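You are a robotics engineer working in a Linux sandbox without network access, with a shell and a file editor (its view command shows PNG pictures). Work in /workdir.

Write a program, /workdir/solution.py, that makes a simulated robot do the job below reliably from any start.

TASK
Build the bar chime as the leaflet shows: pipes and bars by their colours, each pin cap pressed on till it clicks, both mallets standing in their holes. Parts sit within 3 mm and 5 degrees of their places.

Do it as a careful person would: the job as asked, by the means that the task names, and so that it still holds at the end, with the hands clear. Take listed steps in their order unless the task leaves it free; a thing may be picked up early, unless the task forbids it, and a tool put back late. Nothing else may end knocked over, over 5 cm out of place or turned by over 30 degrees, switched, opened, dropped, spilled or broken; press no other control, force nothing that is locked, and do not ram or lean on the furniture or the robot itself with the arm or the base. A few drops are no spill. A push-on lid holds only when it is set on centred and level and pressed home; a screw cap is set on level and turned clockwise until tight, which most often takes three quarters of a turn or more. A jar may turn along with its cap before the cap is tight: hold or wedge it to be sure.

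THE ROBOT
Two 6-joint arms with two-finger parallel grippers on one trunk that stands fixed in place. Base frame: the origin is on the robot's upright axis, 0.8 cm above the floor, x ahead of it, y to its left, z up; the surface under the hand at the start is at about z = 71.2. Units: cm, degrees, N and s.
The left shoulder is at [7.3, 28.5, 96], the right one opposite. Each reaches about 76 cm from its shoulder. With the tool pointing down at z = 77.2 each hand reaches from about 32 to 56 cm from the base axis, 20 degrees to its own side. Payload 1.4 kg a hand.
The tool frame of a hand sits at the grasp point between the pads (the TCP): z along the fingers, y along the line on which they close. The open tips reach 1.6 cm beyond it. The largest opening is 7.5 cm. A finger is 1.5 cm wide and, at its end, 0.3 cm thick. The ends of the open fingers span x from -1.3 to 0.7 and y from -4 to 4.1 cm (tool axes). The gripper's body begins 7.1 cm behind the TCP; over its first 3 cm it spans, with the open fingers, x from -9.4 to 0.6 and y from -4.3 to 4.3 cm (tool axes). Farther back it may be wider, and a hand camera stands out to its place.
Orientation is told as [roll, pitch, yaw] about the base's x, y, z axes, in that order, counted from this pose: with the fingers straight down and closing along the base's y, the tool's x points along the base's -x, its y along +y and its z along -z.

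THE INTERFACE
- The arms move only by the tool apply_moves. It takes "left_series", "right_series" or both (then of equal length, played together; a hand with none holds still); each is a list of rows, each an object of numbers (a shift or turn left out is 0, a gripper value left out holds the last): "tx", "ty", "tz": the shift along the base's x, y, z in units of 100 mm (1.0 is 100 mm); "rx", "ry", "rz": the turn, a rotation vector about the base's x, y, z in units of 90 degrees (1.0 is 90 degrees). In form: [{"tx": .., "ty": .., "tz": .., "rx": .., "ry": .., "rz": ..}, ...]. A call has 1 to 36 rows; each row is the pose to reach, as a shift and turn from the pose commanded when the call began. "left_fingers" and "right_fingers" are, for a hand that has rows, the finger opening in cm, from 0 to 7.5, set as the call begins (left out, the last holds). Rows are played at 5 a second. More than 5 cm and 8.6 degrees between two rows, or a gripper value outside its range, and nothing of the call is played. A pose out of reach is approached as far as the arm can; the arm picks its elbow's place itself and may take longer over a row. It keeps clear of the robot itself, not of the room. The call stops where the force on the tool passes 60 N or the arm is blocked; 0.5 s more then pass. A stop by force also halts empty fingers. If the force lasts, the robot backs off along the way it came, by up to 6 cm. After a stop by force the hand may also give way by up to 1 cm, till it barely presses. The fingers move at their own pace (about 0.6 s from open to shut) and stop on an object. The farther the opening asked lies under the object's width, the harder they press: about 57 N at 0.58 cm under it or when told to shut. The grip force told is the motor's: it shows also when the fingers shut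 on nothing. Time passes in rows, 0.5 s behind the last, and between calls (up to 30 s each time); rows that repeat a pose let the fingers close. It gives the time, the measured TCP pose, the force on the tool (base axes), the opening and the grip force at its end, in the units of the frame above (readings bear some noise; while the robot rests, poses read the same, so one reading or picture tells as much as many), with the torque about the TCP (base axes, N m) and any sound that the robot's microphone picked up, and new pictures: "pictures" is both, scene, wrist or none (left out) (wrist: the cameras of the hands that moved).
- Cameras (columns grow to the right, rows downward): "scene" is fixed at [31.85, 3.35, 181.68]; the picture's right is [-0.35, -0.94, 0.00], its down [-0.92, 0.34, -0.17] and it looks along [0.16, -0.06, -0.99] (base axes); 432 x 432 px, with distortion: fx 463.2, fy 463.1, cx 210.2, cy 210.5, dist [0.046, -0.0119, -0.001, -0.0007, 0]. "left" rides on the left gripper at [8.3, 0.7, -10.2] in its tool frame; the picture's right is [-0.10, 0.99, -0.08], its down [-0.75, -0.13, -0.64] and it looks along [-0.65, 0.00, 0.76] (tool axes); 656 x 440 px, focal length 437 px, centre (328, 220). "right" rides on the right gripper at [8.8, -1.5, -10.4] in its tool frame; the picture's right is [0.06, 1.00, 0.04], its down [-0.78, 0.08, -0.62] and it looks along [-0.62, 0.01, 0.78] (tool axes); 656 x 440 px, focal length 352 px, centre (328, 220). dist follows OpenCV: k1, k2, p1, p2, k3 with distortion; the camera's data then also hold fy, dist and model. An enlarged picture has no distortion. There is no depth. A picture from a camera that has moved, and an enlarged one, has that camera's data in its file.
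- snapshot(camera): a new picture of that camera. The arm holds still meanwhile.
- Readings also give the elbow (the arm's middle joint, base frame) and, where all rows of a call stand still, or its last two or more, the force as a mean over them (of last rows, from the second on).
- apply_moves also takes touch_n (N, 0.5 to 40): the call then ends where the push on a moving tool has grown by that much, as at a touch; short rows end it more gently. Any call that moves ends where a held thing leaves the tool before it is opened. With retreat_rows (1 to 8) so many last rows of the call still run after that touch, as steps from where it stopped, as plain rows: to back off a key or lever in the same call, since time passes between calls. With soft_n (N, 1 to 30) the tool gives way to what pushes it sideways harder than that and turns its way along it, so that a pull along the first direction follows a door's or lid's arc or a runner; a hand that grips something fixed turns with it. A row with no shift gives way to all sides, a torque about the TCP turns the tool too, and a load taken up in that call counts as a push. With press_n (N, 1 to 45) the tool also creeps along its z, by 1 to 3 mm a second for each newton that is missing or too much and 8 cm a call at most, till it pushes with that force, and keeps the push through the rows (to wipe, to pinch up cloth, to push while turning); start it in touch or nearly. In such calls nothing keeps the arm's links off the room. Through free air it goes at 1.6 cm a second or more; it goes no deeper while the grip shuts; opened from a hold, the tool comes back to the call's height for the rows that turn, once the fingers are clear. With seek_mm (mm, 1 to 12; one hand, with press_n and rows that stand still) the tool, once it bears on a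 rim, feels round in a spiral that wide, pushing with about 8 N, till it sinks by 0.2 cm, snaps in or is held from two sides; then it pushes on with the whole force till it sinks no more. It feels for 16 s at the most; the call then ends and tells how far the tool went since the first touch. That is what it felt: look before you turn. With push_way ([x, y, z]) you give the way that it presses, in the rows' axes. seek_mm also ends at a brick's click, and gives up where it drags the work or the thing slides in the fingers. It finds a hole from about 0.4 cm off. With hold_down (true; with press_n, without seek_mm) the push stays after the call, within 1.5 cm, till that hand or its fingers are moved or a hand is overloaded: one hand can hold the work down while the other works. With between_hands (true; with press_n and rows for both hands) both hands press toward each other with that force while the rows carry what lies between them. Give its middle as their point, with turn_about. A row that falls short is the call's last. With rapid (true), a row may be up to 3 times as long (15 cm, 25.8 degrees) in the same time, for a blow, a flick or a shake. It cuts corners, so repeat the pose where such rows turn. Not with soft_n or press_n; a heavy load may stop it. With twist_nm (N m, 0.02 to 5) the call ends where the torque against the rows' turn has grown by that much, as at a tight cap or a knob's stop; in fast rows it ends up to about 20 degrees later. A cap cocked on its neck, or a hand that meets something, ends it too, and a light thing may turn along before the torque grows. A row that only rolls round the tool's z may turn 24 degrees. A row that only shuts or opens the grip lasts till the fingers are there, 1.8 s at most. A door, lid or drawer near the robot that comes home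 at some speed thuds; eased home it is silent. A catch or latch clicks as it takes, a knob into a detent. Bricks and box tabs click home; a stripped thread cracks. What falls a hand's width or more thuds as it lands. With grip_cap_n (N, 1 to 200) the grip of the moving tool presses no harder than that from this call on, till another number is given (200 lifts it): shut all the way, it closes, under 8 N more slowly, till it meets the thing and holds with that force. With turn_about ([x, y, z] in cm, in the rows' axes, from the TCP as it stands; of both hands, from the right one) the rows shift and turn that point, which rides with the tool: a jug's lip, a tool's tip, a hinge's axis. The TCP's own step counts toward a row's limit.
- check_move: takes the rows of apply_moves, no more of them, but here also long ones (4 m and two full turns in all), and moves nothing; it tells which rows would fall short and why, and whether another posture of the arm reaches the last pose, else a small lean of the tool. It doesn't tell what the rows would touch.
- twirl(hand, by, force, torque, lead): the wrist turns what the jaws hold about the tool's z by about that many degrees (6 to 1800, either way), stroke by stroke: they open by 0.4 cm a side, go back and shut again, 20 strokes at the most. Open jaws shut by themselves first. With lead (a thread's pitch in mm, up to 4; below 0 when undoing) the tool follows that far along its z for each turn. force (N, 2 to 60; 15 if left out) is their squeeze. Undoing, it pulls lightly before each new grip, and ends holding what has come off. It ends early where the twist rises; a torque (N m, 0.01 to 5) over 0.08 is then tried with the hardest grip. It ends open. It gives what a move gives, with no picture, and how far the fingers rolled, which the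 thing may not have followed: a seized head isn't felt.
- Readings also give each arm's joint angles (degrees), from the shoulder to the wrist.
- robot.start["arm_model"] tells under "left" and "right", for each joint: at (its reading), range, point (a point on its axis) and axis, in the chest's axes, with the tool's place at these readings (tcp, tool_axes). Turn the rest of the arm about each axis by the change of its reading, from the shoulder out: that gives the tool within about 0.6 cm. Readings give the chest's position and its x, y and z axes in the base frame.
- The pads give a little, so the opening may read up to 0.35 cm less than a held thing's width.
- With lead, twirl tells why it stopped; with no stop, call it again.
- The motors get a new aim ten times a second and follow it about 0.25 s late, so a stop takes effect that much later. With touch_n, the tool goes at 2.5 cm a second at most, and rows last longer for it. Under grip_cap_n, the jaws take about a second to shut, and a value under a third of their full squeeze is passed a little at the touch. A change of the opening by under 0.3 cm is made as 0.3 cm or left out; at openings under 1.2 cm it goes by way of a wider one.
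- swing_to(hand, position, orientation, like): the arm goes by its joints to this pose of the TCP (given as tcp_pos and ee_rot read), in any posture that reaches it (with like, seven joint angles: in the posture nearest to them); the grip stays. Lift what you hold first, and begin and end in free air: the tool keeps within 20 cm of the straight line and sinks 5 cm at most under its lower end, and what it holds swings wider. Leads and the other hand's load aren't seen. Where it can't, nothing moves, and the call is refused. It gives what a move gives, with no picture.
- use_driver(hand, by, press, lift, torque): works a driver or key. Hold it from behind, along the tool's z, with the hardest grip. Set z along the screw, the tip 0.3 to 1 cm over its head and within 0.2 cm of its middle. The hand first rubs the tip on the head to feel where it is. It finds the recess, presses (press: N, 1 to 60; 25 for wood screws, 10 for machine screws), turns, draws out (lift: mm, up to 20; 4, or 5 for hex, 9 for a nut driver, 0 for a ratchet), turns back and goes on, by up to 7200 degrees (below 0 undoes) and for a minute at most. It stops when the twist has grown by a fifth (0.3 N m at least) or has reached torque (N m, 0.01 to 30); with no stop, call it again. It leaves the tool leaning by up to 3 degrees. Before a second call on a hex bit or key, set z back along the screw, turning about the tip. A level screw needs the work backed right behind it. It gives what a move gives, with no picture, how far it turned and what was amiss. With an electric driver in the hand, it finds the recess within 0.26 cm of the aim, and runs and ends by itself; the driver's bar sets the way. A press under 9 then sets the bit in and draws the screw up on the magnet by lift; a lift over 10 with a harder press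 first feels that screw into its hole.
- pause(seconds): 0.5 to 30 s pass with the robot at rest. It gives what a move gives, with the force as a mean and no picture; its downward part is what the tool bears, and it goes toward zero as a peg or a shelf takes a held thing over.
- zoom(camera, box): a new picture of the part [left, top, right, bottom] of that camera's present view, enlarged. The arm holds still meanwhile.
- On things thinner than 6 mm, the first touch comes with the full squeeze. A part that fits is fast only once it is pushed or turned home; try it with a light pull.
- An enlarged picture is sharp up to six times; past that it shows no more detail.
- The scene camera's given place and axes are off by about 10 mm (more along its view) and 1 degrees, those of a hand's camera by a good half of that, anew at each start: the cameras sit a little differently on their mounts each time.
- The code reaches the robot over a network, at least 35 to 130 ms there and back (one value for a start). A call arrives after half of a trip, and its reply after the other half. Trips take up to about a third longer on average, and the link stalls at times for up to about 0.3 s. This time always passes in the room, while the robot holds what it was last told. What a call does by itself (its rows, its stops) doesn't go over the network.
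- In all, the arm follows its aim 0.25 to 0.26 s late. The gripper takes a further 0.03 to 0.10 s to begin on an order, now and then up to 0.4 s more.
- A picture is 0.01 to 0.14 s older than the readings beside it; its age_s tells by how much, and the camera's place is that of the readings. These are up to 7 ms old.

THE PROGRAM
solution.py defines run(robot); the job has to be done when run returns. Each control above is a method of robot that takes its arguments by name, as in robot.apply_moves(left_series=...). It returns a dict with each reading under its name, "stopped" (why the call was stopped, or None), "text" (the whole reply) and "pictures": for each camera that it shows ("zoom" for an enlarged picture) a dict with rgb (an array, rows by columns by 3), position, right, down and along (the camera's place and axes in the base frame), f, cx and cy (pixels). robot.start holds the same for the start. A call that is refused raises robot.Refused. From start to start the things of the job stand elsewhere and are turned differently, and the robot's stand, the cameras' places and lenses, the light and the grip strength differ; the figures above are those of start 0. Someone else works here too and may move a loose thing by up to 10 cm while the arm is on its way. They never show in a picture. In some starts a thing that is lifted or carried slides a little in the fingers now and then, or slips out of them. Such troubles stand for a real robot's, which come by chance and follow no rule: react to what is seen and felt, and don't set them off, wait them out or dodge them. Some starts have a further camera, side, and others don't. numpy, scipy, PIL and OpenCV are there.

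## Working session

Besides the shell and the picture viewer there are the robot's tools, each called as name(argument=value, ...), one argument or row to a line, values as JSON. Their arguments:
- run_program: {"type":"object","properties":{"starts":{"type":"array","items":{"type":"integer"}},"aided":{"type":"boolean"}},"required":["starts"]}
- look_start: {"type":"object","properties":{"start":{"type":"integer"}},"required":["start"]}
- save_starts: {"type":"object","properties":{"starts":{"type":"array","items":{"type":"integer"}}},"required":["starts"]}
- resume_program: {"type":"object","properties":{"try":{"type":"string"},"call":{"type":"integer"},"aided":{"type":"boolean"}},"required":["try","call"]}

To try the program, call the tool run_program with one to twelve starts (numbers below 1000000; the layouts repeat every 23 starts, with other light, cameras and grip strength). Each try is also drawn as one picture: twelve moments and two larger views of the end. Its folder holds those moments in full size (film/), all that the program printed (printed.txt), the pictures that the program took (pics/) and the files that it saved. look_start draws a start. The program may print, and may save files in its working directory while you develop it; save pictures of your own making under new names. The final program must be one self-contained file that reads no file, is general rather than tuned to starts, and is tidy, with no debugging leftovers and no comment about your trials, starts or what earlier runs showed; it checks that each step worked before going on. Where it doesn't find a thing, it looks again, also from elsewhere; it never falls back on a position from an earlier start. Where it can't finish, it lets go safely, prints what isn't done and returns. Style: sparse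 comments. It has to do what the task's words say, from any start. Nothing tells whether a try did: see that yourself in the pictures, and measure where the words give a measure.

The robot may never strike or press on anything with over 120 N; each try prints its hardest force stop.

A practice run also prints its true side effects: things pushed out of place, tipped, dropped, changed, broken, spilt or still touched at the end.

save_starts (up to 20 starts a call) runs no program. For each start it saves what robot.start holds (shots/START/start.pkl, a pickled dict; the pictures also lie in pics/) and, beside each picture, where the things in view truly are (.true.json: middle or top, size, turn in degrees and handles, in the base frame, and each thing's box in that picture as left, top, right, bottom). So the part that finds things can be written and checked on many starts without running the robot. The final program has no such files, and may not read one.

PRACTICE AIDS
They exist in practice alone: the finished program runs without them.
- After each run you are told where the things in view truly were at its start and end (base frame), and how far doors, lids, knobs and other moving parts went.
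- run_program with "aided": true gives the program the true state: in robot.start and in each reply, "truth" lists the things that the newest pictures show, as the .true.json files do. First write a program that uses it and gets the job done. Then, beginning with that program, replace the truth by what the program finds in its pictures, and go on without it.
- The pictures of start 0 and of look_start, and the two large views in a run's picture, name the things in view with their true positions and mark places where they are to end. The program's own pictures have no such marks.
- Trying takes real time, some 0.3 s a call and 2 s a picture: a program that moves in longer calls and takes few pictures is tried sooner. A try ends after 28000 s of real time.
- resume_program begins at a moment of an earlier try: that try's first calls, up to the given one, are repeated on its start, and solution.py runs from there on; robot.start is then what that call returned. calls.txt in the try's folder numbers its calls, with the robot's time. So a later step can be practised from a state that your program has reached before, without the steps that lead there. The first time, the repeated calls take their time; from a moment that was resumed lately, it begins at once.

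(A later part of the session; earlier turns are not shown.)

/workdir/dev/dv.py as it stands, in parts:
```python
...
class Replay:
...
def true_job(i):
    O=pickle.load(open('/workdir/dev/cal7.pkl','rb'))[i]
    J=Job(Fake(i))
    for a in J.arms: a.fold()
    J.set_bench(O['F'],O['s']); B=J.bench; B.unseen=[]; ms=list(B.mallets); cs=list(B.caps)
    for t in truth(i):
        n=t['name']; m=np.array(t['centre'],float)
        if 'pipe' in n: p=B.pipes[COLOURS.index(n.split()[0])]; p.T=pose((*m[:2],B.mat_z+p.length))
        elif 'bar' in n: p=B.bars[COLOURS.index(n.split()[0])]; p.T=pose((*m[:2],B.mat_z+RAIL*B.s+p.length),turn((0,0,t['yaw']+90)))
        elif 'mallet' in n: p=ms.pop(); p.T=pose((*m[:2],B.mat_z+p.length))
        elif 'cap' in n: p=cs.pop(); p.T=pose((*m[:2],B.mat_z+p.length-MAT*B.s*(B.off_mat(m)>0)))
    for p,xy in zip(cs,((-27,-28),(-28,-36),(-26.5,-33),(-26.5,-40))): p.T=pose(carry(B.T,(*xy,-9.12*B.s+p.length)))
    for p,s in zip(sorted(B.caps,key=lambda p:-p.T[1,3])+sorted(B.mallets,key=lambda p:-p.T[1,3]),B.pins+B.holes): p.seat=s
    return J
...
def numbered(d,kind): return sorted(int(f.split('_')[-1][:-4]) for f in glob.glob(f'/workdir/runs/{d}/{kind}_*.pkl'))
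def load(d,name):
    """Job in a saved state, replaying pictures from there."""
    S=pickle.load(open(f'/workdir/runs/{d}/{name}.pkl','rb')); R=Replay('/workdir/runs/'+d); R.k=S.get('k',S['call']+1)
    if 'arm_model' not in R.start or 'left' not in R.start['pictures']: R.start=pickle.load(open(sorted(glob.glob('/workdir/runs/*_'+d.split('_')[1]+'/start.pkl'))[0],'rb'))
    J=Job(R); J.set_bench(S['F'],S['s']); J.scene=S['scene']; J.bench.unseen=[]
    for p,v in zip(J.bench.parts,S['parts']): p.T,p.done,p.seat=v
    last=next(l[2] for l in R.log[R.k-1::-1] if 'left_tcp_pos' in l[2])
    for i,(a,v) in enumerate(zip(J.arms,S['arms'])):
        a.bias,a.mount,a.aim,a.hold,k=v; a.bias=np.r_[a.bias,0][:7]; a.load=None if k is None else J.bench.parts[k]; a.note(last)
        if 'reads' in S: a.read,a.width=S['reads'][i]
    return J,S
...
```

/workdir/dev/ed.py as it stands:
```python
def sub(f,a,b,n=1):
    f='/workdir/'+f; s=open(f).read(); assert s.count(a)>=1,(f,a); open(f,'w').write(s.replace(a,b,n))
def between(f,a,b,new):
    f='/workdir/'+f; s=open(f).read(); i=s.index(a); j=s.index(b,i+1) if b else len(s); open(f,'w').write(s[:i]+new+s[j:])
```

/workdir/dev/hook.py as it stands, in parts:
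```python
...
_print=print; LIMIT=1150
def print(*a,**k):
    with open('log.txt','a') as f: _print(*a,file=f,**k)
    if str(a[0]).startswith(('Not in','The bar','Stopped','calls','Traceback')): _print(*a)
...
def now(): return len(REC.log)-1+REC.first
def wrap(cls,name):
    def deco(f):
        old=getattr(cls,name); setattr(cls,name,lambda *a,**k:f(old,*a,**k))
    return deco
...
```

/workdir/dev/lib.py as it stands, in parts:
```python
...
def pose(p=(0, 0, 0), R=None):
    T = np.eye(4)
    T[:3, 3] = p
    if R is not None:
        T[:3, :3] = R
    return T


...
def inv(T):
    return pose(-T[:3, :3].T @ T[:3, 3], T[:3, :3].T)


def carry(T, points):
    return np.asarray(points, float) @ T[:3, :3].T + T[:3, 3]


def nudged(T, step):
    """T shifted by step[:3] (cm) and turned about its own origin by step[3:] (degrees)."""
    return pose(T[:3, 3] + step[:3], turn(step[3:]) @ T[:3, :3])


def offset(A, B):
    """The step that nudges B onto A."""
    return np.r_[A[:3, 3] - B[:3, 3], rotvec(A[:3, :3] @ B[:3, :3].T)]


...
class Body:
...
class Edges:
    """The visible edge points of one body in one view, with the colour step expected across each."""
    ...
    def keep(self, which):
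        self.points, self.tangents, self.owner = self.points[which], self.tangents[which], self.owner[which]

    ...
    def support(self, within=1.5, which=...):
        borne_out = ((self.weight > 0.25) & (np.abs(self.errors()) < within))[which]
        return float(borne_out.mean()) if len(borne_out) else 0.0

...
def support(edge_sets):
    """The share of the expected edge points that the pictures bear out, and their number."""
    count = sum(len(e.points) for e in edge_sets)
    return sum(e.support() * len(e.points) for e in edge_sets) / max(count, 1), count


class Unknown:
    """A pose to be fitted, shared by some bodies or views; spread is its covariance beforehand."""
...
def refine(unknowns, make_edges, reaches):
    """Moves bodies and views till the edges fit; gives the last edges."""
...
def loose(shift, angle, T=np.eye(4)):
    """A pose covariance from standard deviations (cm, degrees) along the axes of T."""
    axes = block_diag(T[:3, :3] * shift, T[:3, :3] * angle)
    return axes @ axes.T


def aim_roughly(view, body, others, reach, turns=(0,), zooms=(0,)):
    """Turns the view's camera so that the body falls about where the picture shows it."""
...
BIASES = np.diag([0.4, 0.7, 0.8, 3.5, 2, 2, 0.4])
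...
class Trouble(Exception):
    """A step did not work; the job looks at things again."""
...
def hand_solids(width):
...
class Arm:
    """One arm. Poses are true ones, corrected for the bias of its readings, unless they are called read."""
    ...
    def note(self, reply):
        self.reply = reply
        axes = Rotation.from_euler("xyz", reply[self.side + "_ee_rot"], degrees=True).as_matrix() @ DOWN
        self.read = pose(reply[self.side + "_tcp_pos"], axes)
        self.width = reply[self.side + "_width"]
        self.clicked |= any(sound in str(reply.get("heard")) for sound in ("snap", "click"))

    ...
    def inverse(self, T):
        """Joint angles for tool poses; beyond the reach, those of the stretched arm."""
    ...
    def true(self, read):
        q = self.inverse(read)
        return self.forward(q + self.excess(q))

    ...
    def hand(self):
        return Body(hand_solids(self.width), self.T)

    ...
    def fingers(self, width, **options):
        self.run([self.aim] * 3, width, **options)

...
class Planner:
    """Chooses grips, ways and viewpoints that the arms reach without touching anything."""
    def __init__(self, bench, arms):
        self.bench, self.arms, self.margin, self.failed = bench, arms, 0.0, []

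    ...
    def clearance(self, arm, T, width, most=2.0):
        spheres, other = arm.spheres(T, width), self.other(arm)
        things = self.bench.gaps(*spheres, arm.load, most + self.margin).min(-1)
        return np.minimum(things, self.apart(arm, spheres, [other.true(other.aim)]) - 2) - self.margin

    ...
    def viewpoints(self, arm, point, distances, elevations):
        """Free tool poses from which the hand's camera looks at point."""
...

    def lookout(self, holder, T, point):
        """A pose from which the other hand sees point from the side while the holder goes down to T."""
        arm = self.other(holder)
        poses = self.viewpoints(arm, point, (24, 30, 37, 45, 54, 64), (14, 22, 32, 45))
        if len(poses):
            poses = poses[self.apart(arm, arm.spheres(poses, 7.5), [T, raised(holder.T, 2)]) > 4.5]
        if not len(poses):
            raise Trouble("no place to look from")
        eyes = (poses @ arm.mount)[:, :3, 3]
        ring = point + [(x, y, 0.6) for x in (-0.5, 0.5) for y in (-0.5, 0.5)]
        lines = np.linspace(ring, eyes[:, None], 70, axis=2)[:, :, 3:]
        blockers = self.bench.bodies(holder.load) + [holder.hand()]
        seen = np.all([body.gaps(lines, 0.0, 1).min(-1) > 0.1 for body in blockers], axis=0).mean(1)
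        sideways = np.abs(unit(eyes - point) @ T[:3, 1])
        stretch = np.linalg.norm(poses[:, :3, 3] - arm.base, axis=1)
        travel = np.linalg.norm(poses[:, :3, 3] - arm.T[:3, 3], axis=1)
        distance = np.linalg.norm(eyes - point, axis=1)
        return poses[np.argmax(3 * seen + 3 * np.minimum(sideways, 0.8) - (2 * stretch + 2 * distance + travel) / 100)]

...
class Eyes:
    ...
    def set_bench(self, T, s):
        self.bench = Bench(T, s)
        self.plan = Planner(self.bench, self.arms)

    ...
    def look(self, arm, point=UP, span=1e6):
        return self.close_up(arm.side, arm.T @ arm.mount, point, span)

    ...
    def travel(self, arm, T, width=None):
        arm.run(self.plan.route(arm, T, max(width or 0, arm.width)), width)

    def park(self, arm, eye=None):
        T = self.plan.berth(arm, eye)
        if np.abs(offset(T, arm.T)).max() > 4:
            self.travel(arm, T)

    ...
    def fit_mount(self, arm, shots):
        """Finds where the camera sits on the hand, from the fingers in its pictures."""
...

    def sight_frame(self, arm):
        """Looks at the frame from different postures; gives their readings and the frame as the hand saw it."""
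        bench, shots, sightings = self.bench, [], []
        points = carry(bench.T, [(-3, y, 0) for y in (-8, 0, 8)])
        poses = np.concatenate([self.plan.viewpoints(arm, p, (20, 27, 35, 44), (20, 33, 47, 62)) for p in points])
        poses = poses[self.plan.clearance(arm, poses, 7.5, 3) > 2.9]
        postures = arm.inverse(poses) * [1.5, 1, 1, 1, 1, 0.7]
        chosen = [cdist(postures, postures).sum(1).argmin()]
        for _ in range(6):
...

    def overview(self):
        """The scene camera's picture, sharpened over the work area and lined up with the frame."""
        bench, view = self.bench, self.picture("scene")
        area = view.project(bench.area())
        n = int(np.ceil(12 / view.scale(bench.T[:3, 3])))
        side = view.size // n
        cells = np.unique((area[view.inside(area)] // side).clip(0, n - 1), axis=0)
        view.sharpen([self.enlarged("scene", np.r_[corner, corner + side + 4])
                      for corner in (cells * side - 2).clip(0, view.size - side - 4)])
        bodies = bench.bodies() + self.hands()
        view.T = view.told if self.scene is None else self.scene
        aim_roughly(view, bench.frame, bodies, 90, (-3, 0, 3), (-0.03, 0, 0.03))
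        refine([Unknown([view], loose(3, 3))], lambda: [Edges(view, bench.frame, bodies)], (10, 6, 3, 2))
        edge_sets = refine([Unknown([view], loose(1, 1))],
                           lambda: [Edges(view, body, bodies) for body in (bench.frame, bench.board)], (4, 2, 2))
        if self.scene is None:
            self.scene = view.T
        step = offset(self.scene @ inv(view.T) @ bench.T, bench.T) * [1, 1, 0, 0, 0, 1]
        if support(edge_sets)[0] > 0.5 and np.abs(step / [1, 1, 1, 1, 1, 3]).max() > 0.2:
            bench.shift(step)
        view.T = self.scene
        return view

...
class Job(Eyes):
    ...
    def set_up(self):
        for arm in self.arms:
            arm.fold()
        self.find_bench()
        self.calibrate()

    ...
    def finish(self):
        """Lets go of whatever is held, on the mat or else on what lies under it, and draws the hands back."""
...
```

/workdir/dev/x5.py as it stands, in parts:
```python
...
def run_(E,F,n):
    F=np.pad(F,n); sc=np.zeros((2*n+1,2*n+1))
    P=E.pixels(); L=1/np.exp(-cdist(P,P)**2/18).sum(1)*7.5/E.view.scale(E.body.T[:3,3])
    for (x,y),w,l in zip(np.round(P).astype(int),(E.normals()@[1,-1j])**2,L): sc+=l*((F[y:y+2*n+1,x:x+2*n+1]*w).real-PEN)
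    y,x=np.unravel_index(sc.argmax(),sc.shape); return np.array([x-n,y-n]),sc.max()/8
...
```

```bash
cd /workdir/dev; python - <<'E'
from ed import *
between('src/6_eyes.py','    def sight_frame(self, arm):','    def overview(self):','''    def sight_frame(self, arm, shots):
        """For each picture that shows the frame well: the arm's readings, and the frame as seen, with its size."""
        bench, sightings = self.bench, []
        for view, width, read in shots:
            view.T, hand = arm.true(read) @ arm.mount, Body(hand_solids(width), arm.true(read))
            camera = Unknown([view], loose(3, 3))

            def edges():
                hand.T = view.T @ inv(arm.mount)
                return [Edges(view, bench.frame, [hand, bench.board])]

            for reach in (130, 20, 20):
                aim_roughly(view, bench.frame, [hand], reach, (-6, -3, 0, 3, 6), np.linspace(-0.1, 0.1, 5))
                share, count = support(refine([camera], edges, (12, 12, 8, 8, 5, 3, 2)))
                if share > 0.7 and count > 400:
                    sightings.append((arm, read, inv(view.T) @ bench.T, bench.s))
                    break
        return sightings

    def adjust(self, rough, sightings):
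        """Fits the arms' biases and the frame's pose and size to the sightings."""

        def errors(x):
            frame, found = nudged(rough.T, np.r_[x[:3], 0, 0, x[3]]), [x[:5] / [3, 3, 2, 2, 0.05], x[5:]]
            self.arms[0].bias, self.arms[1].bias = x[5:].reshape(2, 7) @ BIASES
            for arm, read, seen, s in sightings:
                T = arm.true(read) @ arm.mount @ pose(seen[:3, 3] * (rough.s + x[4]) / s, seen[:3, :3])
                found.append(offset(T, frame) / [0.1, 0.1, 0.1, 0.2, 0.2, 0.2])
            return np.concatenate(found)

        x = least_squares(errors, np.zeros(19), loss="soft_l1", f_scale=2).x
        self.arms[0].bias, self.arms[1].bias = x[5:].reshape(2, 7) @ BIASES
        self.set_bench(nudged(rough.T, np.r_[x[:3], 0, 0, x[3]]), rough.s + x[4])

    def calibrate(self):
        """Looks at the frame from different postures, and corrects what is known of it after each."""
        rough, sightings = self.bench, []
        for arm in self.arms:
            shots, own = [], []
            for width in (7.5, 4.5, 6, 3, 1.5, 2.2, 3.8):
                self.travel(arm, self.plan.fresh_view(arm, [shot[2] for shot in shots], not sightings + own), width)
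                arm.fingers(width)
                shots.append((self.look(arm), arm.width, arm.read))
                own += self.sight_frame(arm, shots[-1:])
                self.adjust(rough, sightings + own)
            self.fit_mount(arm, shots)
            own = self.sight_frame(arm, shots)
            if len(own) < 4:
                raise Trouble(f"the {arm.side} hand doesn't see the frame")
            sightings += own
            self.adjust(rough, sightings)
            self.park(arm)
        self.plan.margin = 0.0

''')
sub('src/5_plan.py','self.bench, self.arms, self.margin, self.failed = bench, arms, 0.0, []','''self.bench, self.arms, self.failed = bench, arms, []
        self.margin = 2.0  # till the arms are calibrated''')
sub('src/5_plan.py','    def lookout(self','''    def fresh_view(self, arm, reads, high):
        """A pose for a look at the frame, in a posture unlike the earlier ones; from high up, or rather low."""
        points = carry(self.bench.T, [(-3, y, 0) for y in (-8, 0, 8)])
        poses = np.concatenate([self.viewpoints(arm, point, (20, 27, 35, 44), (20, 33, 47, 62)) for point in points])
        poses = poses[self.clearance(arm, poses, 7.5, 3) > 2.9]
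        postures = arm.inverse(np.array([*poses, *reads])) * [1.5, 1, 1, 1, 1, 0.7]
        unlike = cdist(postures[:len(poses)], postures)
        merit = unlike[:, len(poses):].min(1) if reads else -unlike.mean(1)
        return poses[np.argmax(merit + (4 if high else -2) * poses[:, 2, 3])]

    def lookout(self''')
sub('dev/dv.py',"J=Job(R); J.set_bench(S['F'],S['s']); J.scene","J=Job(R); J.set_bench(S['F'],S['s']); J.plan.margin=0; J.scene")
sub('dev/dv.py',"J.set_bench(O['F'],O['s']); B=J.bench","J.set_bench(O['F'],O['s']); J.plan.margin=0; B=J.bench")
sub('dev/hook.py',"J.set_bench(S['F'],S['s']); J.scene","J.set_bench(S['F'],S['s']); J.plan.margin=0; J.scene")
E
cat ../src/*.py > lib.py; awk 'length>120' ../src/*.py; cat > c3.py <<'E'
from dv import *
for d in sys.argv[1:]:
    R=Replay('/workdir/runs/'+d); J=Job(R); S=pickle.load(open(f'/workdir/runs/{d}/st_{numbered(d,"st")[0]}.pkl','rb')); print(d)
    orf=refine; sh=[]
    def rf(u,*a):
        r=orf(u,*a)
        if len(r)==1: sh.append(round(support(r)[0],2))
        return r
    lib.refine=rf
    def adj(r,s):
        t=time.time(); Job.adjust(J,r,s); print('  ',sh,len(s),offset(J.bench.T,S['F'])[[0,1,2,5]],round(J.bench.s-S['s'],3),'%.1fs'%(time.time()-t)); sh.clear()
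    J.adjust=adj; t0=time.time(); J.set_up(); print(time.time()-t0,[a.bias-v[0] for a,v in zip(J.arms,S['arms'])])
E
OMP_NUM_THREADS=1 python c3.py 044_start121 045_start63 2>&1 | tail -40; OMP_NUM_THREADS=1 python c3.py 045_start144 2>&1 | head -10
```

```text
044_start121
skip 6
Traceback (most recent call last):
  File "/workdir/dev/c3.py", line 12, in <module>
    J.adjust=adj; t0=time.time(); J.set_up(); print(time.time()-t0,[a.bias-v[0] for a,v in zip(J.arms,S['arms'])])
                                  ~~~~~~~~^^
  File "/workdir/dev/lib.py", line 2059, in set_up
    self.calibrate()
    ~~~~~~~~~~~~~~^^
  File "/workdir/dev/lib.py", line 1734, in calibrate
    self.travel(arm, self.plan.fresh_view(arm, [shot[2] for shot in shots], not sightings + own), width)
    ~~~~~~~~~~~^^^^^^^^^^^^^^^^^^^^^^^^^^^^^^^^^^^^^^^^^^^^^^^^^^^^^^^^^^^^^^^^^^^^^^^^^^^^^^^^^^^^^^^^^
  File "/workdir/dev/lib.py", line 1644, in travel
    arm.run(self.plan.route(arm, T, max(width or 0, arm.width)), width)
    ~~~~~~~^^^^^^^^^^^^^^^^^^^^^^^^^^^^^^^^^^^^^^^^^^^^^^^^^^^^^^^^^^^^
  File "/workdir/dev/lib.py", line 956, in run
    self.take_aim()
    ~~~~~~~~~~~~~^^
  File "/workdir/dev/lib.py", line 926, in take_aim
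    self.note(self.robot.swing_to(hand=self.side, position=position, orientation=orientation, like=joints))
    ~~~~~~~~~^^^^^^^^^^^^^^^^^^^^^^^^^^^^^^^^^^^^^^^^^^^^^^^^^^^^^^^^^^^^^^^^^^^^^^^^^^^^^^^^^^^^^^^^^^^^^^
  File "/workdir/dev/lib.py", line 817, in note
    axes = Rotation.from_euler("xyz", reply[self.side + "_ee_rot"], degrees=True).as_matrix() @ DOWN
                                      ~~~~~^^^^^^^^^^^^^^^^^^^^^^^
KeyError: 'left_ee_rot'
045_start144
skip 6
Traceback (most recent call last):
  File "/workdir/dev/c3.py", line 12, in <module>
    J.adjust=adj; t0=time.time(); J.set_up(); print(time.time()-t0,[a.bias-v[0] for a,v in zip(J.arms,S['arms'])])
                                  ~~~~~~~~^^
  File "/workdir/dev/lib.py", line 2059, in set_up
    self.calibrate()
    ~~~~~~~~~~~~~~^^
  File "/workdir/dev/lib.py", line 1734, in calibrate
```

```bash
cd /workdir/dev; python - <<'E'
s=open('c3.py').read()
s=s.replace("for d in sys.argv[1:]:","""def run_(a,rows,fingers=None,**o):
    R=a.robot
    while R.log[R.k][0]=='apply_moves': a.note(R.get())
    a.note(next(l[2] for l in R.log[R.k-1::-1] if 'left_tcp_pos' in l[2])); a.aim=a.read
Arm.run=run_; Planner.route=lambda *a:[]
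for d in sys.argv[1:]:""")
open('c3.py','w').write(s)
E
(OMP_NUM_THREADS=1 python c3.py 044_start121 045_start63 2>&1 | tail -40) & (OMP_NUM_THREADS=1 python c3.py 045_start144 2>&1 | head -10 > /tmp/c3.txt); wait; cat /tmp/c3.txt
```

```text
044_start121
   [0.9, 0.85] 1 [ 0.41  0.96 -0.51  1.59] 0.05 0.5s
   [0.82] 2 [-0.31  1.11 -0.19  1.07] 0.01 1.0s
   [0.84] 3 [ 0.92  1.01 -0.46  0.8 ] 0.014 1.4s
   [0.84] 4 [ 1.41  0.81 -0.43  0.71] 0.022 1.3s
   [0.79] 5 [ 1.51  0.84 -0.18  0.51] 0.027 2.4s
   [0.86] 6 [ 1.29  0.84 -0.33  0.41] 0.025 2.1s
   [0.87] 7 [-0.02  0.85 -0.43  0.7 ] 0.026 4.3s
   [0.87, 0.85, 0.84, 0.84, 0.85, 0.87, 0.89] 7 [ 0.03  0.01  0.02 -0.05] -0.001 2.2s
   [0.88] 8 [-0.    0.04  0.04 -0.05] -0.002 3.3s
   [0.86] 9 [ 0.02  0.04  0.01 -0.04] -0.001 3.1s
   [0.87] 10 [ 0.02  0.04  0.03 -0.1 ] -0.001 4.1s
   [0.85] 11 [ 0.01  0.06  0.06 -0.08] -0.001 4.5s
   [0.84] 12 [ 0.02  0.03  0.12 -0.1 ] -0.001 3.5s
   [0.86] 13 [ 0.02  0.05  0.13 -0.1 ] -0.001 3.9s
   [0.88] 14 [ 0.05  0.02  0.12 -0.12] 0.0 4.3s
   [0.88, 0.86, 0.87, 0.86, 0.84, 0.86, 0.88] 14 [ 0.03 -0.03  0.03 -0.09] -0.001 3.4s
69.68881297111511 [array([-0.05, -0.07,  0.09, -0.1 , -0.06, -0.16,  0.04]), array([-0.03,  0.03, -0.11,  0.08,  0.02,  0.05, -0.01])]
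045_start63
   [0.94, 0.88] 1 [ 0.67 -0.67 -1.21 -0.39] 0.01 0.3s
   [0.86] 2 [-0.52 -0.22  0.11 -0.31] -0.031 0.4s
   [0.89] 3 [-0.36 -0.38  0.06 -0.5 ] -0.024 1.0s
   [0.89] 4 [-0.6  -0.13  0.19 -0.56] -0.026 0.8s
   [0.88] 5 [-0.55 -0.24  0.35 -0.52] -0.028 0.9s
   [0.87] 6 [-0.57 -0.13  0.28 -0.4 ] -0.025 0.8s
   [0.88] 7 [-0.75 -0.11  0.32 -0.47] -0.029 1.0s
   [0.89, 0.86, 0.89, 0.9, 0.88, 0.88, 0.89] 7 [-0.49 -0.19  0.04 -0.48] -0.003 1.1s
   [0.81] 8 [-0.26 -0.27  0.09 -0.53] -0.002 2.1s
   [0.84] 9 [-0.42 -0.2   0.04 -0.36] -0.001 2.1s
   [0.86] 10 [ 0.38  0.08 -0.05  0.  ] -0.001 2.4s
   [0.83] 11 [ 0.2  -0.02 -0.04 -0.05] 0.0 2.9s
   [0.8] 12 [ 0.08 -0.05 -0.08 -0.01] 0.002 2.6s
   [0.85] 13 [ 0.07 -0.06 -0.18  0.02] 0.004 2.6s
   [0.82] 14 [ 0.05 -0.05 -0.09  0.1 ] 0.004 3.1s
   [0.8, 0.84, 0.86, 0.83, 0.8, 0.85, 0.81] 14 [-0.04 -0.03 -0.03 -0.03] 0.0 1.8s
45.535560846328735 [array([ 0.04,  0.02,  0.04, -0.06,  0.  ,  0.01, -0.04]), array([-0.02, -0.02,  0.1 , -0.08,  0.03, -0.02, -0.06])]
045_start144
   [0.85, 0.91] 1 [ 1.12  0.4  -0.96  1.98] 0.027 0.5s
   [0.88] 2 [-0.05 -0.03  0.41 -1.2 ] -0.005 0.8s
   [0.87] 3 [-0.31  0.14  0.17 -0.85] 0.001 1.9s
   [0.88] 4 [-0.57  0.18 -0.01 -0.61] -0.01 2.1s
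   [0.87] 5 [-2.08  0.12  0.12 -0.47] -0.011 2.1s
   [0.87] 6 [-0.68  0.16 -0.24 -0.19] -0.009 3.2s
   [0.87] 7 [-0.44  0.07 -0.3  -0.53] -0.01 3.6s
   [0.91, 0.88, 0.88, 0.89, 0.88, 0.87, 0.87] 7 [-0.06  0.01 -0.13 -0.05] -0.001 2.8s
Traceback (most recent call last):
```

```bash
cd /workdir/dev; python - <<'E'
from ed import *
f='src/6_eyes.py'
sub(f,'def adjust(self, rough, sightings):','def adjust(self, rough, sightings, noise=0.1):')
sub(f,'offset(T, frame) / [0.1, 0.1, 0.1, 0.2, 0.2, 0.2]','offset(T, frame) / [1, 1, 1, 2, 2, 2] / noise')
sub(f,'self.adjust(rough, sightings + own)','self.adjust(rough, sightings + own, noise=0.3)')
s=open('c3.py').read().replace("def adj(r,s):","def adj(r,s,**k):").replace("Job.adjust(J,r,s)","Job.adjust(J,r,s,**k)"); open('c3.py','w').write(s)
E
cat ../src/*.py > lib.py; (OMP_NUM_THREADS=1 python c3.py 044_start121 2>&1 | tail -40) & (OMP_NUM_THREADS=1 python c3.py 045_start144 2>&1 | head -9 > /tmp/c3.txt); wait; cat /tmp/c3.txt
cat > m10.py <<'E'
@wrap(Job,'adjust')
def _(old,J,r,s,**k):
    old(J,r,s,**k); print('ADJ',now(),len(s),offset(J.bench.T,r.T)[[0,1,2,5]],round(J.bench.s,3),[a.T[:3,3].round() for a in J.arms])
    if not k and len(s)>7:
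        E=np.array([offset(a.true(rd)@a.mount@pose(seen[:3,3]*J.bench.s/sc,seen[:3,:3]),J.bench.T) for a,rd,seen,sc in s]); _print('n',len(s),'rms',np.sqrt((E**2).mean(0)),'F',J.bench.T[:3,3],round(J.bench.s,3),'stands',(J.bench.T@J.bench.stands)[:,:2,3].ravel())
def main(robot):
    J=Job(robot); J.set_up(); keep(J,'0'); J.finish()
E
cd ..; ./build.sh dev/hook.py dev/m10.py
```

```text
044_start121
   [0.9, 0.85] 1 [ 0.44  1.03 -0.5   1.46] 0.05 0.3s
   [0.82] 2 [ 0.16  1.2  -0.01  1.34] 0.024 0.5s
   [0.84] 3 [ 0.31  1.22 -0.13  0.71] 0.012 0.5s
   [0.84] 4 [ 0.7   0.96 -0.13  0.48] 0.02 0.8s
   [0.79] 5 [ 0.73  0.87 -0.18  0.46] 0.026 1.1s
   [0.86] 6 [ 0.47  0.84 -0.3   0.44] 0.029 1.1s
   [0.87] 7 [ 0.26  0.77 -0.43  0.64] 0.028 1.9s
   [0.87, 0.85, 0.84, 0.84, 0.85, 0.87, 0.89] 7 [ 0.03  0.01  0.02 -0.05] -0.001 1.6s
   [0.88] 8 [-0.21  0.08  0.   -0.01] -0.001 2.1s
   [0.85] 9 [-0.25  0.11 -0.02  0.03] -0.0 2.3s
   [0.87] 10 [-0.25  0.13 -0.02  0.02] 0.0 2.7s
   [0.86] 11 [-0.25  0.15  0.01  0.03] -0.0 2.8s
   [0.84] 12 [-0.24  0.14  0.03  0.02] -0.0 2.0s
   [0.86] 13 [-0.23  0.15  0.04  0.02] 0.0 2.1s
   [0.88] 14 [-0.22  0.14  0.03  0.01] 0.001 3.9s
   [0.88, 0.86, 0.87, 0.86, 0.84, 0.86, 0.88] 14 [ 0.03 -0.03  0.03 -0.09] -0.001 3.9s
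52.34581804275513 [array([-0.05, -0.07,  0.09, -0.1 , -0.06, -0.16,  0.04]), array([-0.03,  0.03, -0.11,  0.08,  0.02,  0.05, -0.01])]
045_start144
   [0.85, 0.91] 1 [ 1.15  0.48 -0.95  1.9 ] 0.027 0.4s
   [0.88] 2 [ 0.31  0.22 -0.02  0.19] -0.003 0.5s
   [0.87] 3 [ 0.47  0.11 -0.21 -0.49] 0.007 1.0s
   [0.89] 4 [-0.1   0.14 -0.05 -0.27] -0.009 1.3s
   [0.87] 5 [-0.12  0.15 -0.12 -0.26] -0.007 1.5s
   [0.87] 6 [-0.1   0.15 -0.27 -0.18] -0.006 1.3s
   [0.87] 7 [-0.09  0.07 -0.25 -0.44] -0.008 1.8s
   [0.91, 0.88, 0.88, 0.89, 0.88, 0.87, 0.87] 7 [-0.06  0.01 -0.13 -0.04] -0.001 1.8s
```

run_program(
  starts=[144,75,47,121,28,17,30,16],
  aided=true,
)

```text
start 144: the program ran to its end; ended at 149 s after 48 calls; force stops 0; side effects: none; picture: runs/046_start144/film.png
truly, at the start (base frame, cm): red collared pipe middle [44.2, 4.8, 78.1], turned 146.0 degrees; red tone bar middle [22.4, 42.9, 75.7], turned -57.0 degrees; orange collared pipe middle [54.5, -10.2, 77.7], turned -59.0 degrees; orange tone bar middle [16.2, 52.4, 75.7], turned -57.0 degrees; yellow collared pipe middle [51.3, 8.8, 77.3], turned -8.0 degrees; yellow tone bar middle [25.5, 38.2, 75.7], turned -57.0 degrees; green collared pipe middle [57.6, -2.8, 76.8], turned 152.0 degrees; green tone bar middle [19.3, 47.7, 75.7], turned -57.0 degrees; blue collared pipe middle [63.2, -7.6, 76.5], turned -30.0 degrees; blue tone bar middle [36.3, 19.2, 75.7], turned -140.0 degrees; purple collared pipe middle [49.2, -2.2, 76.1], turned 115.0 degrees; purple tone bar middle [29.5, 19.3, 75.7], turned -152.0 degrees; chime mallet middle [60.7, 7.6, 83.1], turned -57.0 degrees; chime mallet middle [65.5, 0.3, 83.1], turned -57.0 degrees; pin cap middle [33.6, 1.4, 73.7],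 turned 154.0 degrees; pin cap middle [37.2, -1.5, 73.7], turned -53.0 degrees
truly, at the end (base frame, cm): red collared pipe middle [44.2, 4.8, 78.1], turned 146.0 degrees; red tone bar middle [22.4, 42.9, 75.7], turned -57.0 degrees; orange collared pipe middle [54.5, -10.2, 77.7], turned -59.0 degrees; orange tone bar middle [16.2, 52.4, 75.7], turned -57.0 degrees; yellow collared pipe middle [51.3, 8.8, 77.3], turned -8.0 degrees; yellow tone bar middle [25.5, 38.2, 75.7], turned -57.0 degrees; green collared pipe middle [57.6, -2.8, 76.8], turned 152.0 degrees; green tone bar middle [19.3, 47.7, 75.7], turned -57.0 degrees; blue collared pipe middle [63.2, -7.6, 76.5], turned -30.0 degrees; blue tone bar middle [36.3, 19.2, 75.7], turned -140.0 degrees; purple collared pipe middle [49.2, -2.2, 76.1], turned 115.0 degrees; purple tone bar middle [29.5, 19.3, 75.7], turned -152.0 degrees; chime mallet middle [60.7, 7.6, 83.1], turned -57.0 degrees; chime mallet middle [65.5, 0.3, 83.1], turned -57.0 degrees; pin cap middle [33.6, 1.4, 73.7], turned 154.0 degrees; pin cap middle [37.2, -1.5, 73.7], turned -53.0 degrees
n 14 rms [0.07 0.07 0.07 0.3  0.2  0.08] F [47.79 28.55 82.14] 1.024 stands [60.43  7.65 65.27  0.34]
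calls 49 real 279 cpu 70 MB 150

start 75: the program ran to its end; ended at 132 s after 48 calls; force stops 0; side effects: none; picture: runs/046_start75/film.png
truly, at the start (base frame, cm): red collared pipe middle [44.2, 4.8, 78.1], turned 146.0 degrees; red tone bar middle [22.4, 42.9, 75.7], turned -57.0 degrees; orange collared pipe middle [54.5, -10.2, 77.7], turned -59.0 degrees; orange tone bar middle [16.2, 52.4, 75.7], turned -57.0 degrees; yellow collared pipe middle [51.3, 8.8, 77.3], turned -8.0 degrees; yellow tone bar middle [25.5, 38.2, 75.7], turned -57.0 degrees; green collared pipe middle [57.6, -2.8, 76.8], turned 152.0 degrees; green tone bar middle [19.3, 47.7, 75.7], turned -57.0 degrees; blue collared pipe middle [63.2, -7.7, 76.5], turned -30.0 degrees; blue tone bar middle [36.3, 19.2, 75.7], turned -140.0 degrees; purple collared pipe middle [49.2, -2.2, 76.1], turned 115.0 degrees; purple tone bar middle [29.5, 19.3, 75.7], turned -152.0 degrees; chime mallet middle [60.7, 7.6, 83.1], turned -57.0 degrees; chime mallet middle [65.5, 0.3, 83.1], turned -57.0 degrees; pin cap middle [33.6, 1.4, 73.7], turned 154.0 degrees; pin cap middle [37.2, -1.5, 73.7], turned -53.0 degrees
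truly, at the end (base frame, cm): red collared pipe middle [44.2, 4.8, 78.1], turned 146.0 degrees; red tone bar middle [22.4, 42.9, 75.7], turned -57.0 degrees; orange collared pipe middle [54.5, -10.2, 77.7], turned -59.0 degrees; orange tone bar middle [16.2, 52.4, 75.7], turned -57.0 degrees; yellow collared pipe middle [51.3, 8.8, 77.3], turned -8.0 degrees; yellow tone bar middle [25.5, 38.2, 75.7], turned -57.0 degrees; green collared pipe middle [57.6, -2.8, 76.8], turned 152.0 degrees; green tone bar middle [19.3, 47.7, 75.7], turned -57.0 degrees; blue collared pipe middle [63.2, -7.7, 76.5], turned -30.0 degrees; blue tone bar middle [36.3, 19.2, 75.7], turned -140.0 degrees; purple collared pipe middle [49.2, -2.2, 76.1], turned 115.0 degrees; purple tone bar middle [29.5, 19.3, 75.7], turned -152.0 degrees; chime mallet middle [60.7, 7.6, 83.1], turned -57.0 degrees; chime mallet middle [65.5, 0.3, 83.1], turned -57.0 degrees; pin cap middle [33.6, 1.4, 73.7], turned 154.0 degrees; pin cap middle [37.2, -1.5, 73.7], turned -53.0 degrees
n 14 rms [0.08 0.09 0.07 0.33 0.23 0.13] F [47.72 28.49 82.09] 1.022 stands [60.34  7.61 65.17  0.3 ]
calls 49 real 248 cpu 60 MB 156

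start 47: the program ran to its end; ended at 137 s after 48 calls; force stops 0; side effects: none; picture: runs/046_start47/film.png
truly, at the start (base frame, cm): red collared pipe middle [61.2, 11.1, 76.3], turned 75.0 degrees; red tone bar middle [23.1, 36.2, 73.9], turned -45.0 degrees; orange collared pipe middle [72.6, -3.2, 75.8], turned 21.0 degrees; orange tone bar middle [15.0, 44.3, 73.9], turned -45.0 degrees; yellow collared pipe middle [54.1, 7.1, 75.4], turned -7.0 degrees; yellow tone bar middle [27.1, 32.1, 73.9], turned -45.0 degrees; green collared pipe middle [60.9, -4.5, 74.9], turned 75.0 degrees; green tone bar middle [19.0, 40.2, 73.9], turned -45.0 degrees; blue collared pipe middle [65.5, -4.1, 74.7], turned -65.0 degrees; blue tone bar middle [42.0, 15.7, 73.9], turned -135.0 degrees; purple collared pipe middle [62.7, 4.2, 74.3], turned -60.0 degrees; purple tone bar middle [37.8, 12.6, 73.9], turned -139.0 degrees; chime mallet middle [68.1, 9.0, 81.4], turned -45.0 degrees; chime mallet middle [74.4, 2.4, 81.4], turned -45.0 degrees; pin cap middle [42.0, 0.9, 71.8], turned 29.0 degrees; pin cap middle [47.1, 3.1, 73.2], turned 104.0 degrees
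truly, at the end (base frame, cm): red collared pipe middle [61.2, 11.1, 76.3], turned 75.0 degrees; red tone bar middle [23.1, 36.2, 73.9], turned -45.0 degrees; orange collared pipe middle [72.6, -3.2, 75.8], turned 21.0 degrees; orange tone bar middle [15.0, 44.3, 73.9], turned -45.0 degrees; yellow collared pipe middle [54.1, 7.1, 75.4], turned -7.0 degrees; yellow tone bar middle [27.1, 32.1, 73.9], turned -45.0 degrees; green collared pipe middle [60.9, -4.5, 74.9], turned 75.0 degrees; green tone bar middle [19.0, 40.2, 73.9], turned -45.0 degrees; blue collared pipe middle [65.5, -4.1, 74.7], turned -65.0 degrees; blue tone bar middle [42.0, 15.7, 73.9], turned -135.0 degrees; purple collared pipe middle [62.7, 4.2, 74.3], turned -60.0 degrees; purple tone bar middle [37.8, 12.6, 73.9], turned -139.0 degrees; chime mallet middle [68.1, 9.0, 81.4], turned -45.0 degrees; chime mallet middle [74.4, 2.4, 81.4], turned -45.0 degrees; pin cap middle [42.0, 0.9, 71.8], turned 29.0 degrees; pin cap middle [47.1, 3.1, 73.2], turned 104.0 degrees
n 14 rms [0.09 0.12 0.16 0.3  0.2  0.18] F [51.16 27.3  80.38] 1.033 stands [67.84  9.15 74.09  2.87]
calls 49 real 262 cpu 67 MB 157

start 121: the program ran to its end; ended at 146 s after 48 calls; force stops 0; side effects: none; picture: runs/046_start121/film.png
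truly, at the start (base frame, cm): red collared pipe middle [44.2, 4.8, 78.1], turned 146.0 degrees; red tone bar middle [22.4, 42.9, 75.7], turned -57.0 degrees; orange collared pipe middle [54.5, -10.2, 77.7], turned -59.0 degrees; orange tone bar middle [16.2, 52.4, 75.7], turned -57.0 degrees; yellow collared pipe middle [51.3, 8.8, 77.3], turned -8.0 degrees; yellow tone bar middle [25.5, 38.2, 75.7], turned -57.0 degrees; green collared pipe middle [57.6, -2.8, 76.8], turned 152.0 degrees; green tone bar middle [19.3, 47.7, 75.7], turned -57.0 degrees; blue collared pipe middle [63.2, -7.7, 76.5], turned -30.0 degrees; blue tone bar middle [36.3, 19.2, 75.7], turned -140.0 degrees; purple collared pipe middle [49.2, -2.2, 76.1], turned 115.0 degrees; purple tone bar middle [29.5, 19.3, 75.7], turned -152.0 degrees; chime mallet middle [60.7, 7.6, 83.1], turned -57.0 degrees; chime mallet middle [65.5, 0.3, 83.1], turned -57.0 degrees; pin cap middle [33.6, 1.4, 73.7], turned 154.0 degrees; pin cap middle [37.2, -1.5, 73.7], turned -53.0 degrees
truly, at the end (base frame, cm): red collared pipe middle [44.2, 4.8, 78.1], turned 146.0 degrees; red tone bar middle [22.4, 42.9, 75.7], turned -57.0 degrees; orange collared pipe middle [54.5, -10.2, 77.7], turned -59.0 degrees; yellow collared pipe middle [51.3, 8.8, 77.3], turned -8.0 degrees; yellow tone bar middle [25.5, 38.2, 75.7], turned -57.0 degrees; green collared pipe middle [57.6, -2.8, 76.8], turned 152.0 degrees; green tone bar middle [19.3, 47.7, 75.7], turned -57.0 degrees; blue collared pipe middle [63.2, -7.7, 76.5], turned -30.0 degrees; blue tone bar middle [36.3, 19.2, 75.7], turned -140.0 degrees; purple collared pipe middle [49.2, -2.2, 76.1], turned 115.0 degrees; purple tone bar middle [29.5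, 19.3, 75.7], turned -152.0 degrees; chime mallet middle [60.7, 7.6, 83.1], turned -57.0 degrees; chime mallet middle [65.5, 0.3, 83.1], turned -57.0 degrees; pin cap middle [33.6, 1.4, 73.7], turned 154.0 degrees; pin cap middle [37.2, -1.5, 73.7], turned -53.0 degrees; pin cap middle [39.1, -7.5, 73.7], turned -6.0 degrees
n 14 rms [0.08 0.07 0.06 0.33 0.22 0.14] F [47.77 28.55 82.1 ] 1.023 stands [60.4   7.67 65.23  0.35]
calls 49 real 271 cpu 67 MB 148

start 28: the program ran to its end; ended at 131 s after 48 calls; force stops 0; side effects: none; picture: runs/046_start28/film.png
truly, at the start (base frame, cm): red collared pipe middle [52.7, -15.8, 77.5], turned -126.0 degrees; red tone bar middle [36.6, 30.2, 75.0], turned -78.0 degrees; orange collared pipe middle [61.6, -32.2, 77.0], turned -154.0 degrees; orange tone bar middle [34.2, 41.5, 75.0], turned -78.0 degrees; yellow collared pipe middle [52.2, -21.6, 76.6], turned -77.0 degrees; yellow tone bar middle [37.8, 24.5, 75.0], turned -78.0 degrees; green collared pipe middle [48.5, -24.4, 76.1], turned 9.0 degrees; green tone bar middle [35.4, 35.8, 75.0], turned -78.0 degrees; blue collared pipe middle [46.9, -12.4, 75.8], turned 102.0 degrees; blue tone bar middle [34.6, 0.5, 75.0], turned 19.0 degrees; purple collared pipe middle [50.1, -32.4, 75.4], turned -100.0 degrees; purple tone bar middle [39.3, 3.3, 75.0], turned -161.0 degrees; chime mallet middle [60.0, -17.9, 82.7], turned -78.0 degrees; chime mallet middle [61.9, -26.7, 82.7], turned -78.0 degrees; pin cap middle [36.3, -13.4, 74.3], turned 176.0 degrees; pin cap middle [40.7, -16.0, 74.3], turned 170.0 degrees
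truly, at the end (base frame, cm): red collared pipe middle [52.7, -15.8, 77.5], turned -126.0 degrees; red tone bar middle [36.6, 30.2, 75.0], turned -78.0 degrees; orange collared pipe middle [61.6, -32.2, 77.0], turned -154.0 degrees; orange tone bar middle [34.2, 41.5, 75.0], turned -78.0 degrees; yellow collared pipe middle [52.2, -21.6, 76.6], turned -77.0 degrees; yellow tone bar middle [37.8, 24.5, 75.0], turned -78.0 degrees; green collared pipe middle [48.5, -24.4, 76.1], turned 9.0 degrees; green tone bar middle [35.4, 35.8, 75.0], turned -78.0 degrees; blue collared pipe middle [46.9, -12.4, 75.8], turned 102.0 degrees; blue tone bar middle [34.6, 0.5, 75.0], turned 19.0 degrees; purple collared pipe middle [50.1, -32.4, 75.4], turned -100.0 degrees; purple tone bar middle [39.3, 3.3, 75.0], turned -161.0 degrees; chime mallet middle [60.0, -17.9, 82.7], turned -78.0 degrees; chime mallet middle [61.9, -26.7, 82.7], turned -78.0 degrees; pin cap middle [36.3, -13.4, 74.3], turned 176.0 degrees; pin cap middle [40.7, -16.0, 74.3], turned 170.0 degrees
n 14 rms [0.08 0.09 0.08 0.23 0.15 0.15] F [55.47  6.71 81.92] 1.049 stands [ 59.68 -17.96  61.55 -26.75]
calls 49 real 237 cpu 56 MB 155

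start 17: the program ran to its end; ended at 130 s after 48 calls; force stops 0; side effects: none; picture: runs/046_start17/film.png
truly, at the start (base frame, cm): red collared pipe middle [41.9, -11.8, 77.7], turned 16.0 degrees; red tone bar middle [33.0, 34.0, 75.4], turned -76.0 degrees; orange collared pipe middle [50.8, -10.6, 77.2], turned 71.0 degrees; orange tone bar middle [30.3, 44.4, 75.4], turned -76.0 degrees; yellow collared pipe middle [53.3, -16.5, 76.9], turned -120.0 degrees; yellow tone bar middle [34.3, 28.7, 75.4], turned -76.0 degrees; green collared pipe middle [45.0, -17.9, 76.4], turned 146.0 degrees; green tone bar middle [31.6, 39.2, 75.4], turned -76.0 degrees; blue collared pipe middle [51.3, -26.7, 76.1], turned -2.0 degrees; blue tone bar middle [38.6, 9.6, 75.4], turned 14.0 degrees; purple collared pipe middle [47.7, -22.4, 75.7], turned -128.0 degrees; purple tone bar middle [32.2, 10.3, 75.4], turned -166.0 degrees; chime mallet middle [56.4, -9.8, 82.5], turned -76.0 degrees; chime mallet middle [58.4, -17.9, 82.5], turned -76.0 degrees; pin cap middle [28.5, -9.4, 73.4], turned 62.0 degrees; pin cap middle [32.9, -11.8, 73.4], turned 8.0 degrees
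truly, at the end (base frame, cm): red collared pipe middle [41.9, -11.8, 77.7], turned 16.0 degrees; red tone bar middle [33.0, 34.0, 75.4], turned -76.0 degrees; orange collared pipe middle [50.8, -10.6, 77.2], turned 71.0 degrees; orange tone bar middle [30.3, 44.4, 75.4], turned -76.0 degrees; yellow collared pipe middle [53.3, -16.5, 76.9], turned -120.0 degrees; yellow tone bar middle [34.3, 28.7, 75.4], turned -76.0 degrees; green collared pipe middle [45.0, -17.9, 76.4], turned 146.0 degrees; green tone bar middle [31.6, 39.2, 75.4], turned -76.0 degrees; blue collared pipe middle [51.3, -26.7, 76.1], turned -2.0 degrees; blue tone bar middle [38.6, 9.6, 75.4], turned 14.0 degrees; purple collared pipe middle [47.7, -22.4, 75.7], turned -128.0 degrees; purple tone bar middle [32.2, 10.3, 75.4], turned -166.0 degrees; chime mallet middle [56.4, -9.8, 82.5], turned -76.0 degrees; chime mallet middle [58.4, -17.9, 82.5], turned -76.0 degrees; pin cap middle [28.5, -9.4, 73.4], turned 62.0 degrees; pin cap middle [32.9, -11.8, 73.4], turned 8.0 degrees
n 14 rms [0.13 0.11 0.09 0.15 0.21 0.18] F [51.6  12.8  81.69] 0.98 stands [ 56.36 -10.08  58.4  -18.23]
calls 49 real 217 cpu 53 MB 149

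start 30: the program ran to its end; ended at 134 s after 49 calls; force stops 0; side effects: none; picture: runs/046_start30/film.png
truly, at the start (base frame, cm): red collared pipe middle [52.8, -11.0, 77.0], turned -163.0 degrees; red tone bar middle [33.6, 51.4, 74.5], turned -79.0 degrees; orange collared pipe middle [50.5, -2.4, 76.5], turned -158.0 degrees; orange tone bar middle [31.3, 62.7, 74.5], turned -79.0 degrees; yellow collared pipe middle [50.9, 8.0, 76.1], turned -109.0 degrees; yellow tone bar middle [34.7, 45.8, 74.5], turned -79.0 degrees; green collared pipe middle [44.8, -11.5, 75.6], turned -165.0 degrees; green tone bar middle [32.4, 57.1, 74.5], turned -79.0 degrees; blue collared pipe middle [44.0, -4.8, 75.3], turned 59.0 degrees; blue tone bar middle [38.3, 25.1, 74.5], turned -169.0 degrees; purple collared pipe middle [43.4, 6.9, 74.9], turned 74.0 degrees; purple tone bar middle [33.1, 25.1, 74.5], turned -175.0 degrees; chime mallet middle [56.3, 3.3, 82.1], turned -79.0 degrees; chime mallet middle [58.0, -5.4, 82.1], turned -79.0 degrees; pin cap middle [33.8, 6.1, 73.8], turned 16.0 degrees; pin cap middle [30.1, 4.2, 72.4], turned -51.0 degrees
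truly, at the end (base frame, cm): red collared pipe middle [52.8, -11.0, 77.0], turned -163.0 degrees; red tone bar middle [33.6, 51.4, 74.5], turned -79.0 degrees; orange collared pipe middle [50.5, -2.4, 76.5], turned -158.0 degrees; orange tone bar middle [31.3, 62.7, 74.5], turned -79.0 degrees; yellow collared pipe middle [50.9, 8.0, 76.1], turned -109.0 degrees; yellow tone bar middle [34.7, 45.8, 74.5], turned -79.0 degrees; green collared pipe middle [44.8, -11.5, 75.6], turned -165.0 degrees; green tone bar middle [32.4, 57.1, 74.5], turned -79.0 degrees; blue collared pipe middle [44.0, -4.8, 75.3], turned 59.0 degrees; blue tone bar middle [38.3, 25.1, 74.5], turned -169.0 degrees; purple collared pipe middle [43.4, 6.9, 74.9], turned 74.0 degrees; purple tone bar middle [33.1, 25.1, 74.5], turned -175.0 degrees; chime mallet middle [56.3, 3.3, 82.1], turned -79.0 degrees; chime mallet middle [58.0, -5.4, 82.1], turned -79.0 degrees; pin cap middle [33.8, 6.1, 73.8], turned 16.0 degrees; pin cap middle [30.1, 4.2, 72.4], turned -51.0 degrees
n 14 rms [0.08 0.12 0.1  0.35 0.26 0.13] F [52.32 28.16 81.03] 1.045 stands [56.23  3.53 57.99 -5.25]
calls 50 real 241 cpu 60 MB 149

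start 16: the program ran to its end; ended at 130 s after 48 calls; force stops 0; side effects: none; picture: runs/046_start16/film.png
truly, at the start (base frame, cm): red collared pipe middle [45.9, -31.4, 76.8], turned -72.0 degrees; red tone bar middle [37.3, 28.9, 74.5], turned -80.0 degrees; orange collared pipe middle [42.7, -24.9, 76.4], turned 62.0 degrees; orange tone bar middle [35.5, 39.7, 74.5], turned -80.0 degrees; yellow collared pipe middle [44.1, -19.4, 76.0], turned -55.0 degrees; yellow tone bar middle [38.3, 23.6, 74.5], turned -80.0 degrees; green collared pipe middle [50.9, -13.5, 75.5], turned 131.0 degrees; green tone bar middle [36.4, 34.3, 74.5], turned -80.0 degrees; blue collared pipe middle [50.7, -30.5, 75.2], turned 21.0 degrees; blue tone bar middle [35.5, 2.9, 74.5], turned -170.0 degrees; purple collared pipe middle [53.9, -21.8, 74.9], turned -172.0 degrees; purple tone bar middle [39.9, 4.3, 74.5], turned -175.0 degrees; chime mallet middle [57.6, -17.3, 81.7], turned -80.0 degrees; chime mallet middle [59.0, -25.6, 81.7], turned -80.0 degrees; pin cap middle [34.4, -7.4, 73.8], turned 146.0 degrees; pin cap middle [31.7, -18.2, 72.5], turned 73.0 degrees
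truly, at the end (base frame, cm): red collared pipe middle [45.9, -31.4, 76.8], turned -72.0 degrees; red tone bar middle [37.3, 28.9, 74.5], turned -80.0 degrees; orange collared pipe middle [42.7, -24.9, 76.4], turned 62.0 degrees; orange tone bar middle [35.5, 39.7, 74.5], turned -80.0 degrees; yellow collared pipe middle [44.1, -19.4, 76.0], turned -55.0 degrees; yellow tone bar middle [38.3, 23.6, 74.5], turned -80.0 degrees; green collared pipe middle [50.9, -13.5, 75.5], turned 131.0 degrees; green tone bar middle [36.4, 34.3, 74.5], turned -80.0 degrees; blue collared pipe middle [50.7, -30.5, 75.2], turned 21.0 degrees; blue tone bar middle [35.5, 2.9, 74.5], turned -170.0 degrees; purple collared pipe middle [53.9, -21.8, 74.9], turned -172.0 degrees; purple tone bar middle [39.9, 4.3, 74.5], turned -175.0 degrees; chime mallet middle [57.6, -17.3, 81.7], turned -80.0 degrees; chime mallet middle [59.0, -25.6, 81.7], turned -80.0 degrees; pin cap middle [34.4, -7.4, 73.8], turned 146.0 degrees; pin cap middle [31.7, -18.2, 72.5], turned 73.0 degrees
n 14 rms [0.06 0.09 0.06 0.13 0.15 0.13] F [54.53  6.18 80.76] 0.99 stands [ 57.46 -17.25  58.85 -25.62]
calls 49 real 239 cpu 58 MB 150
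```

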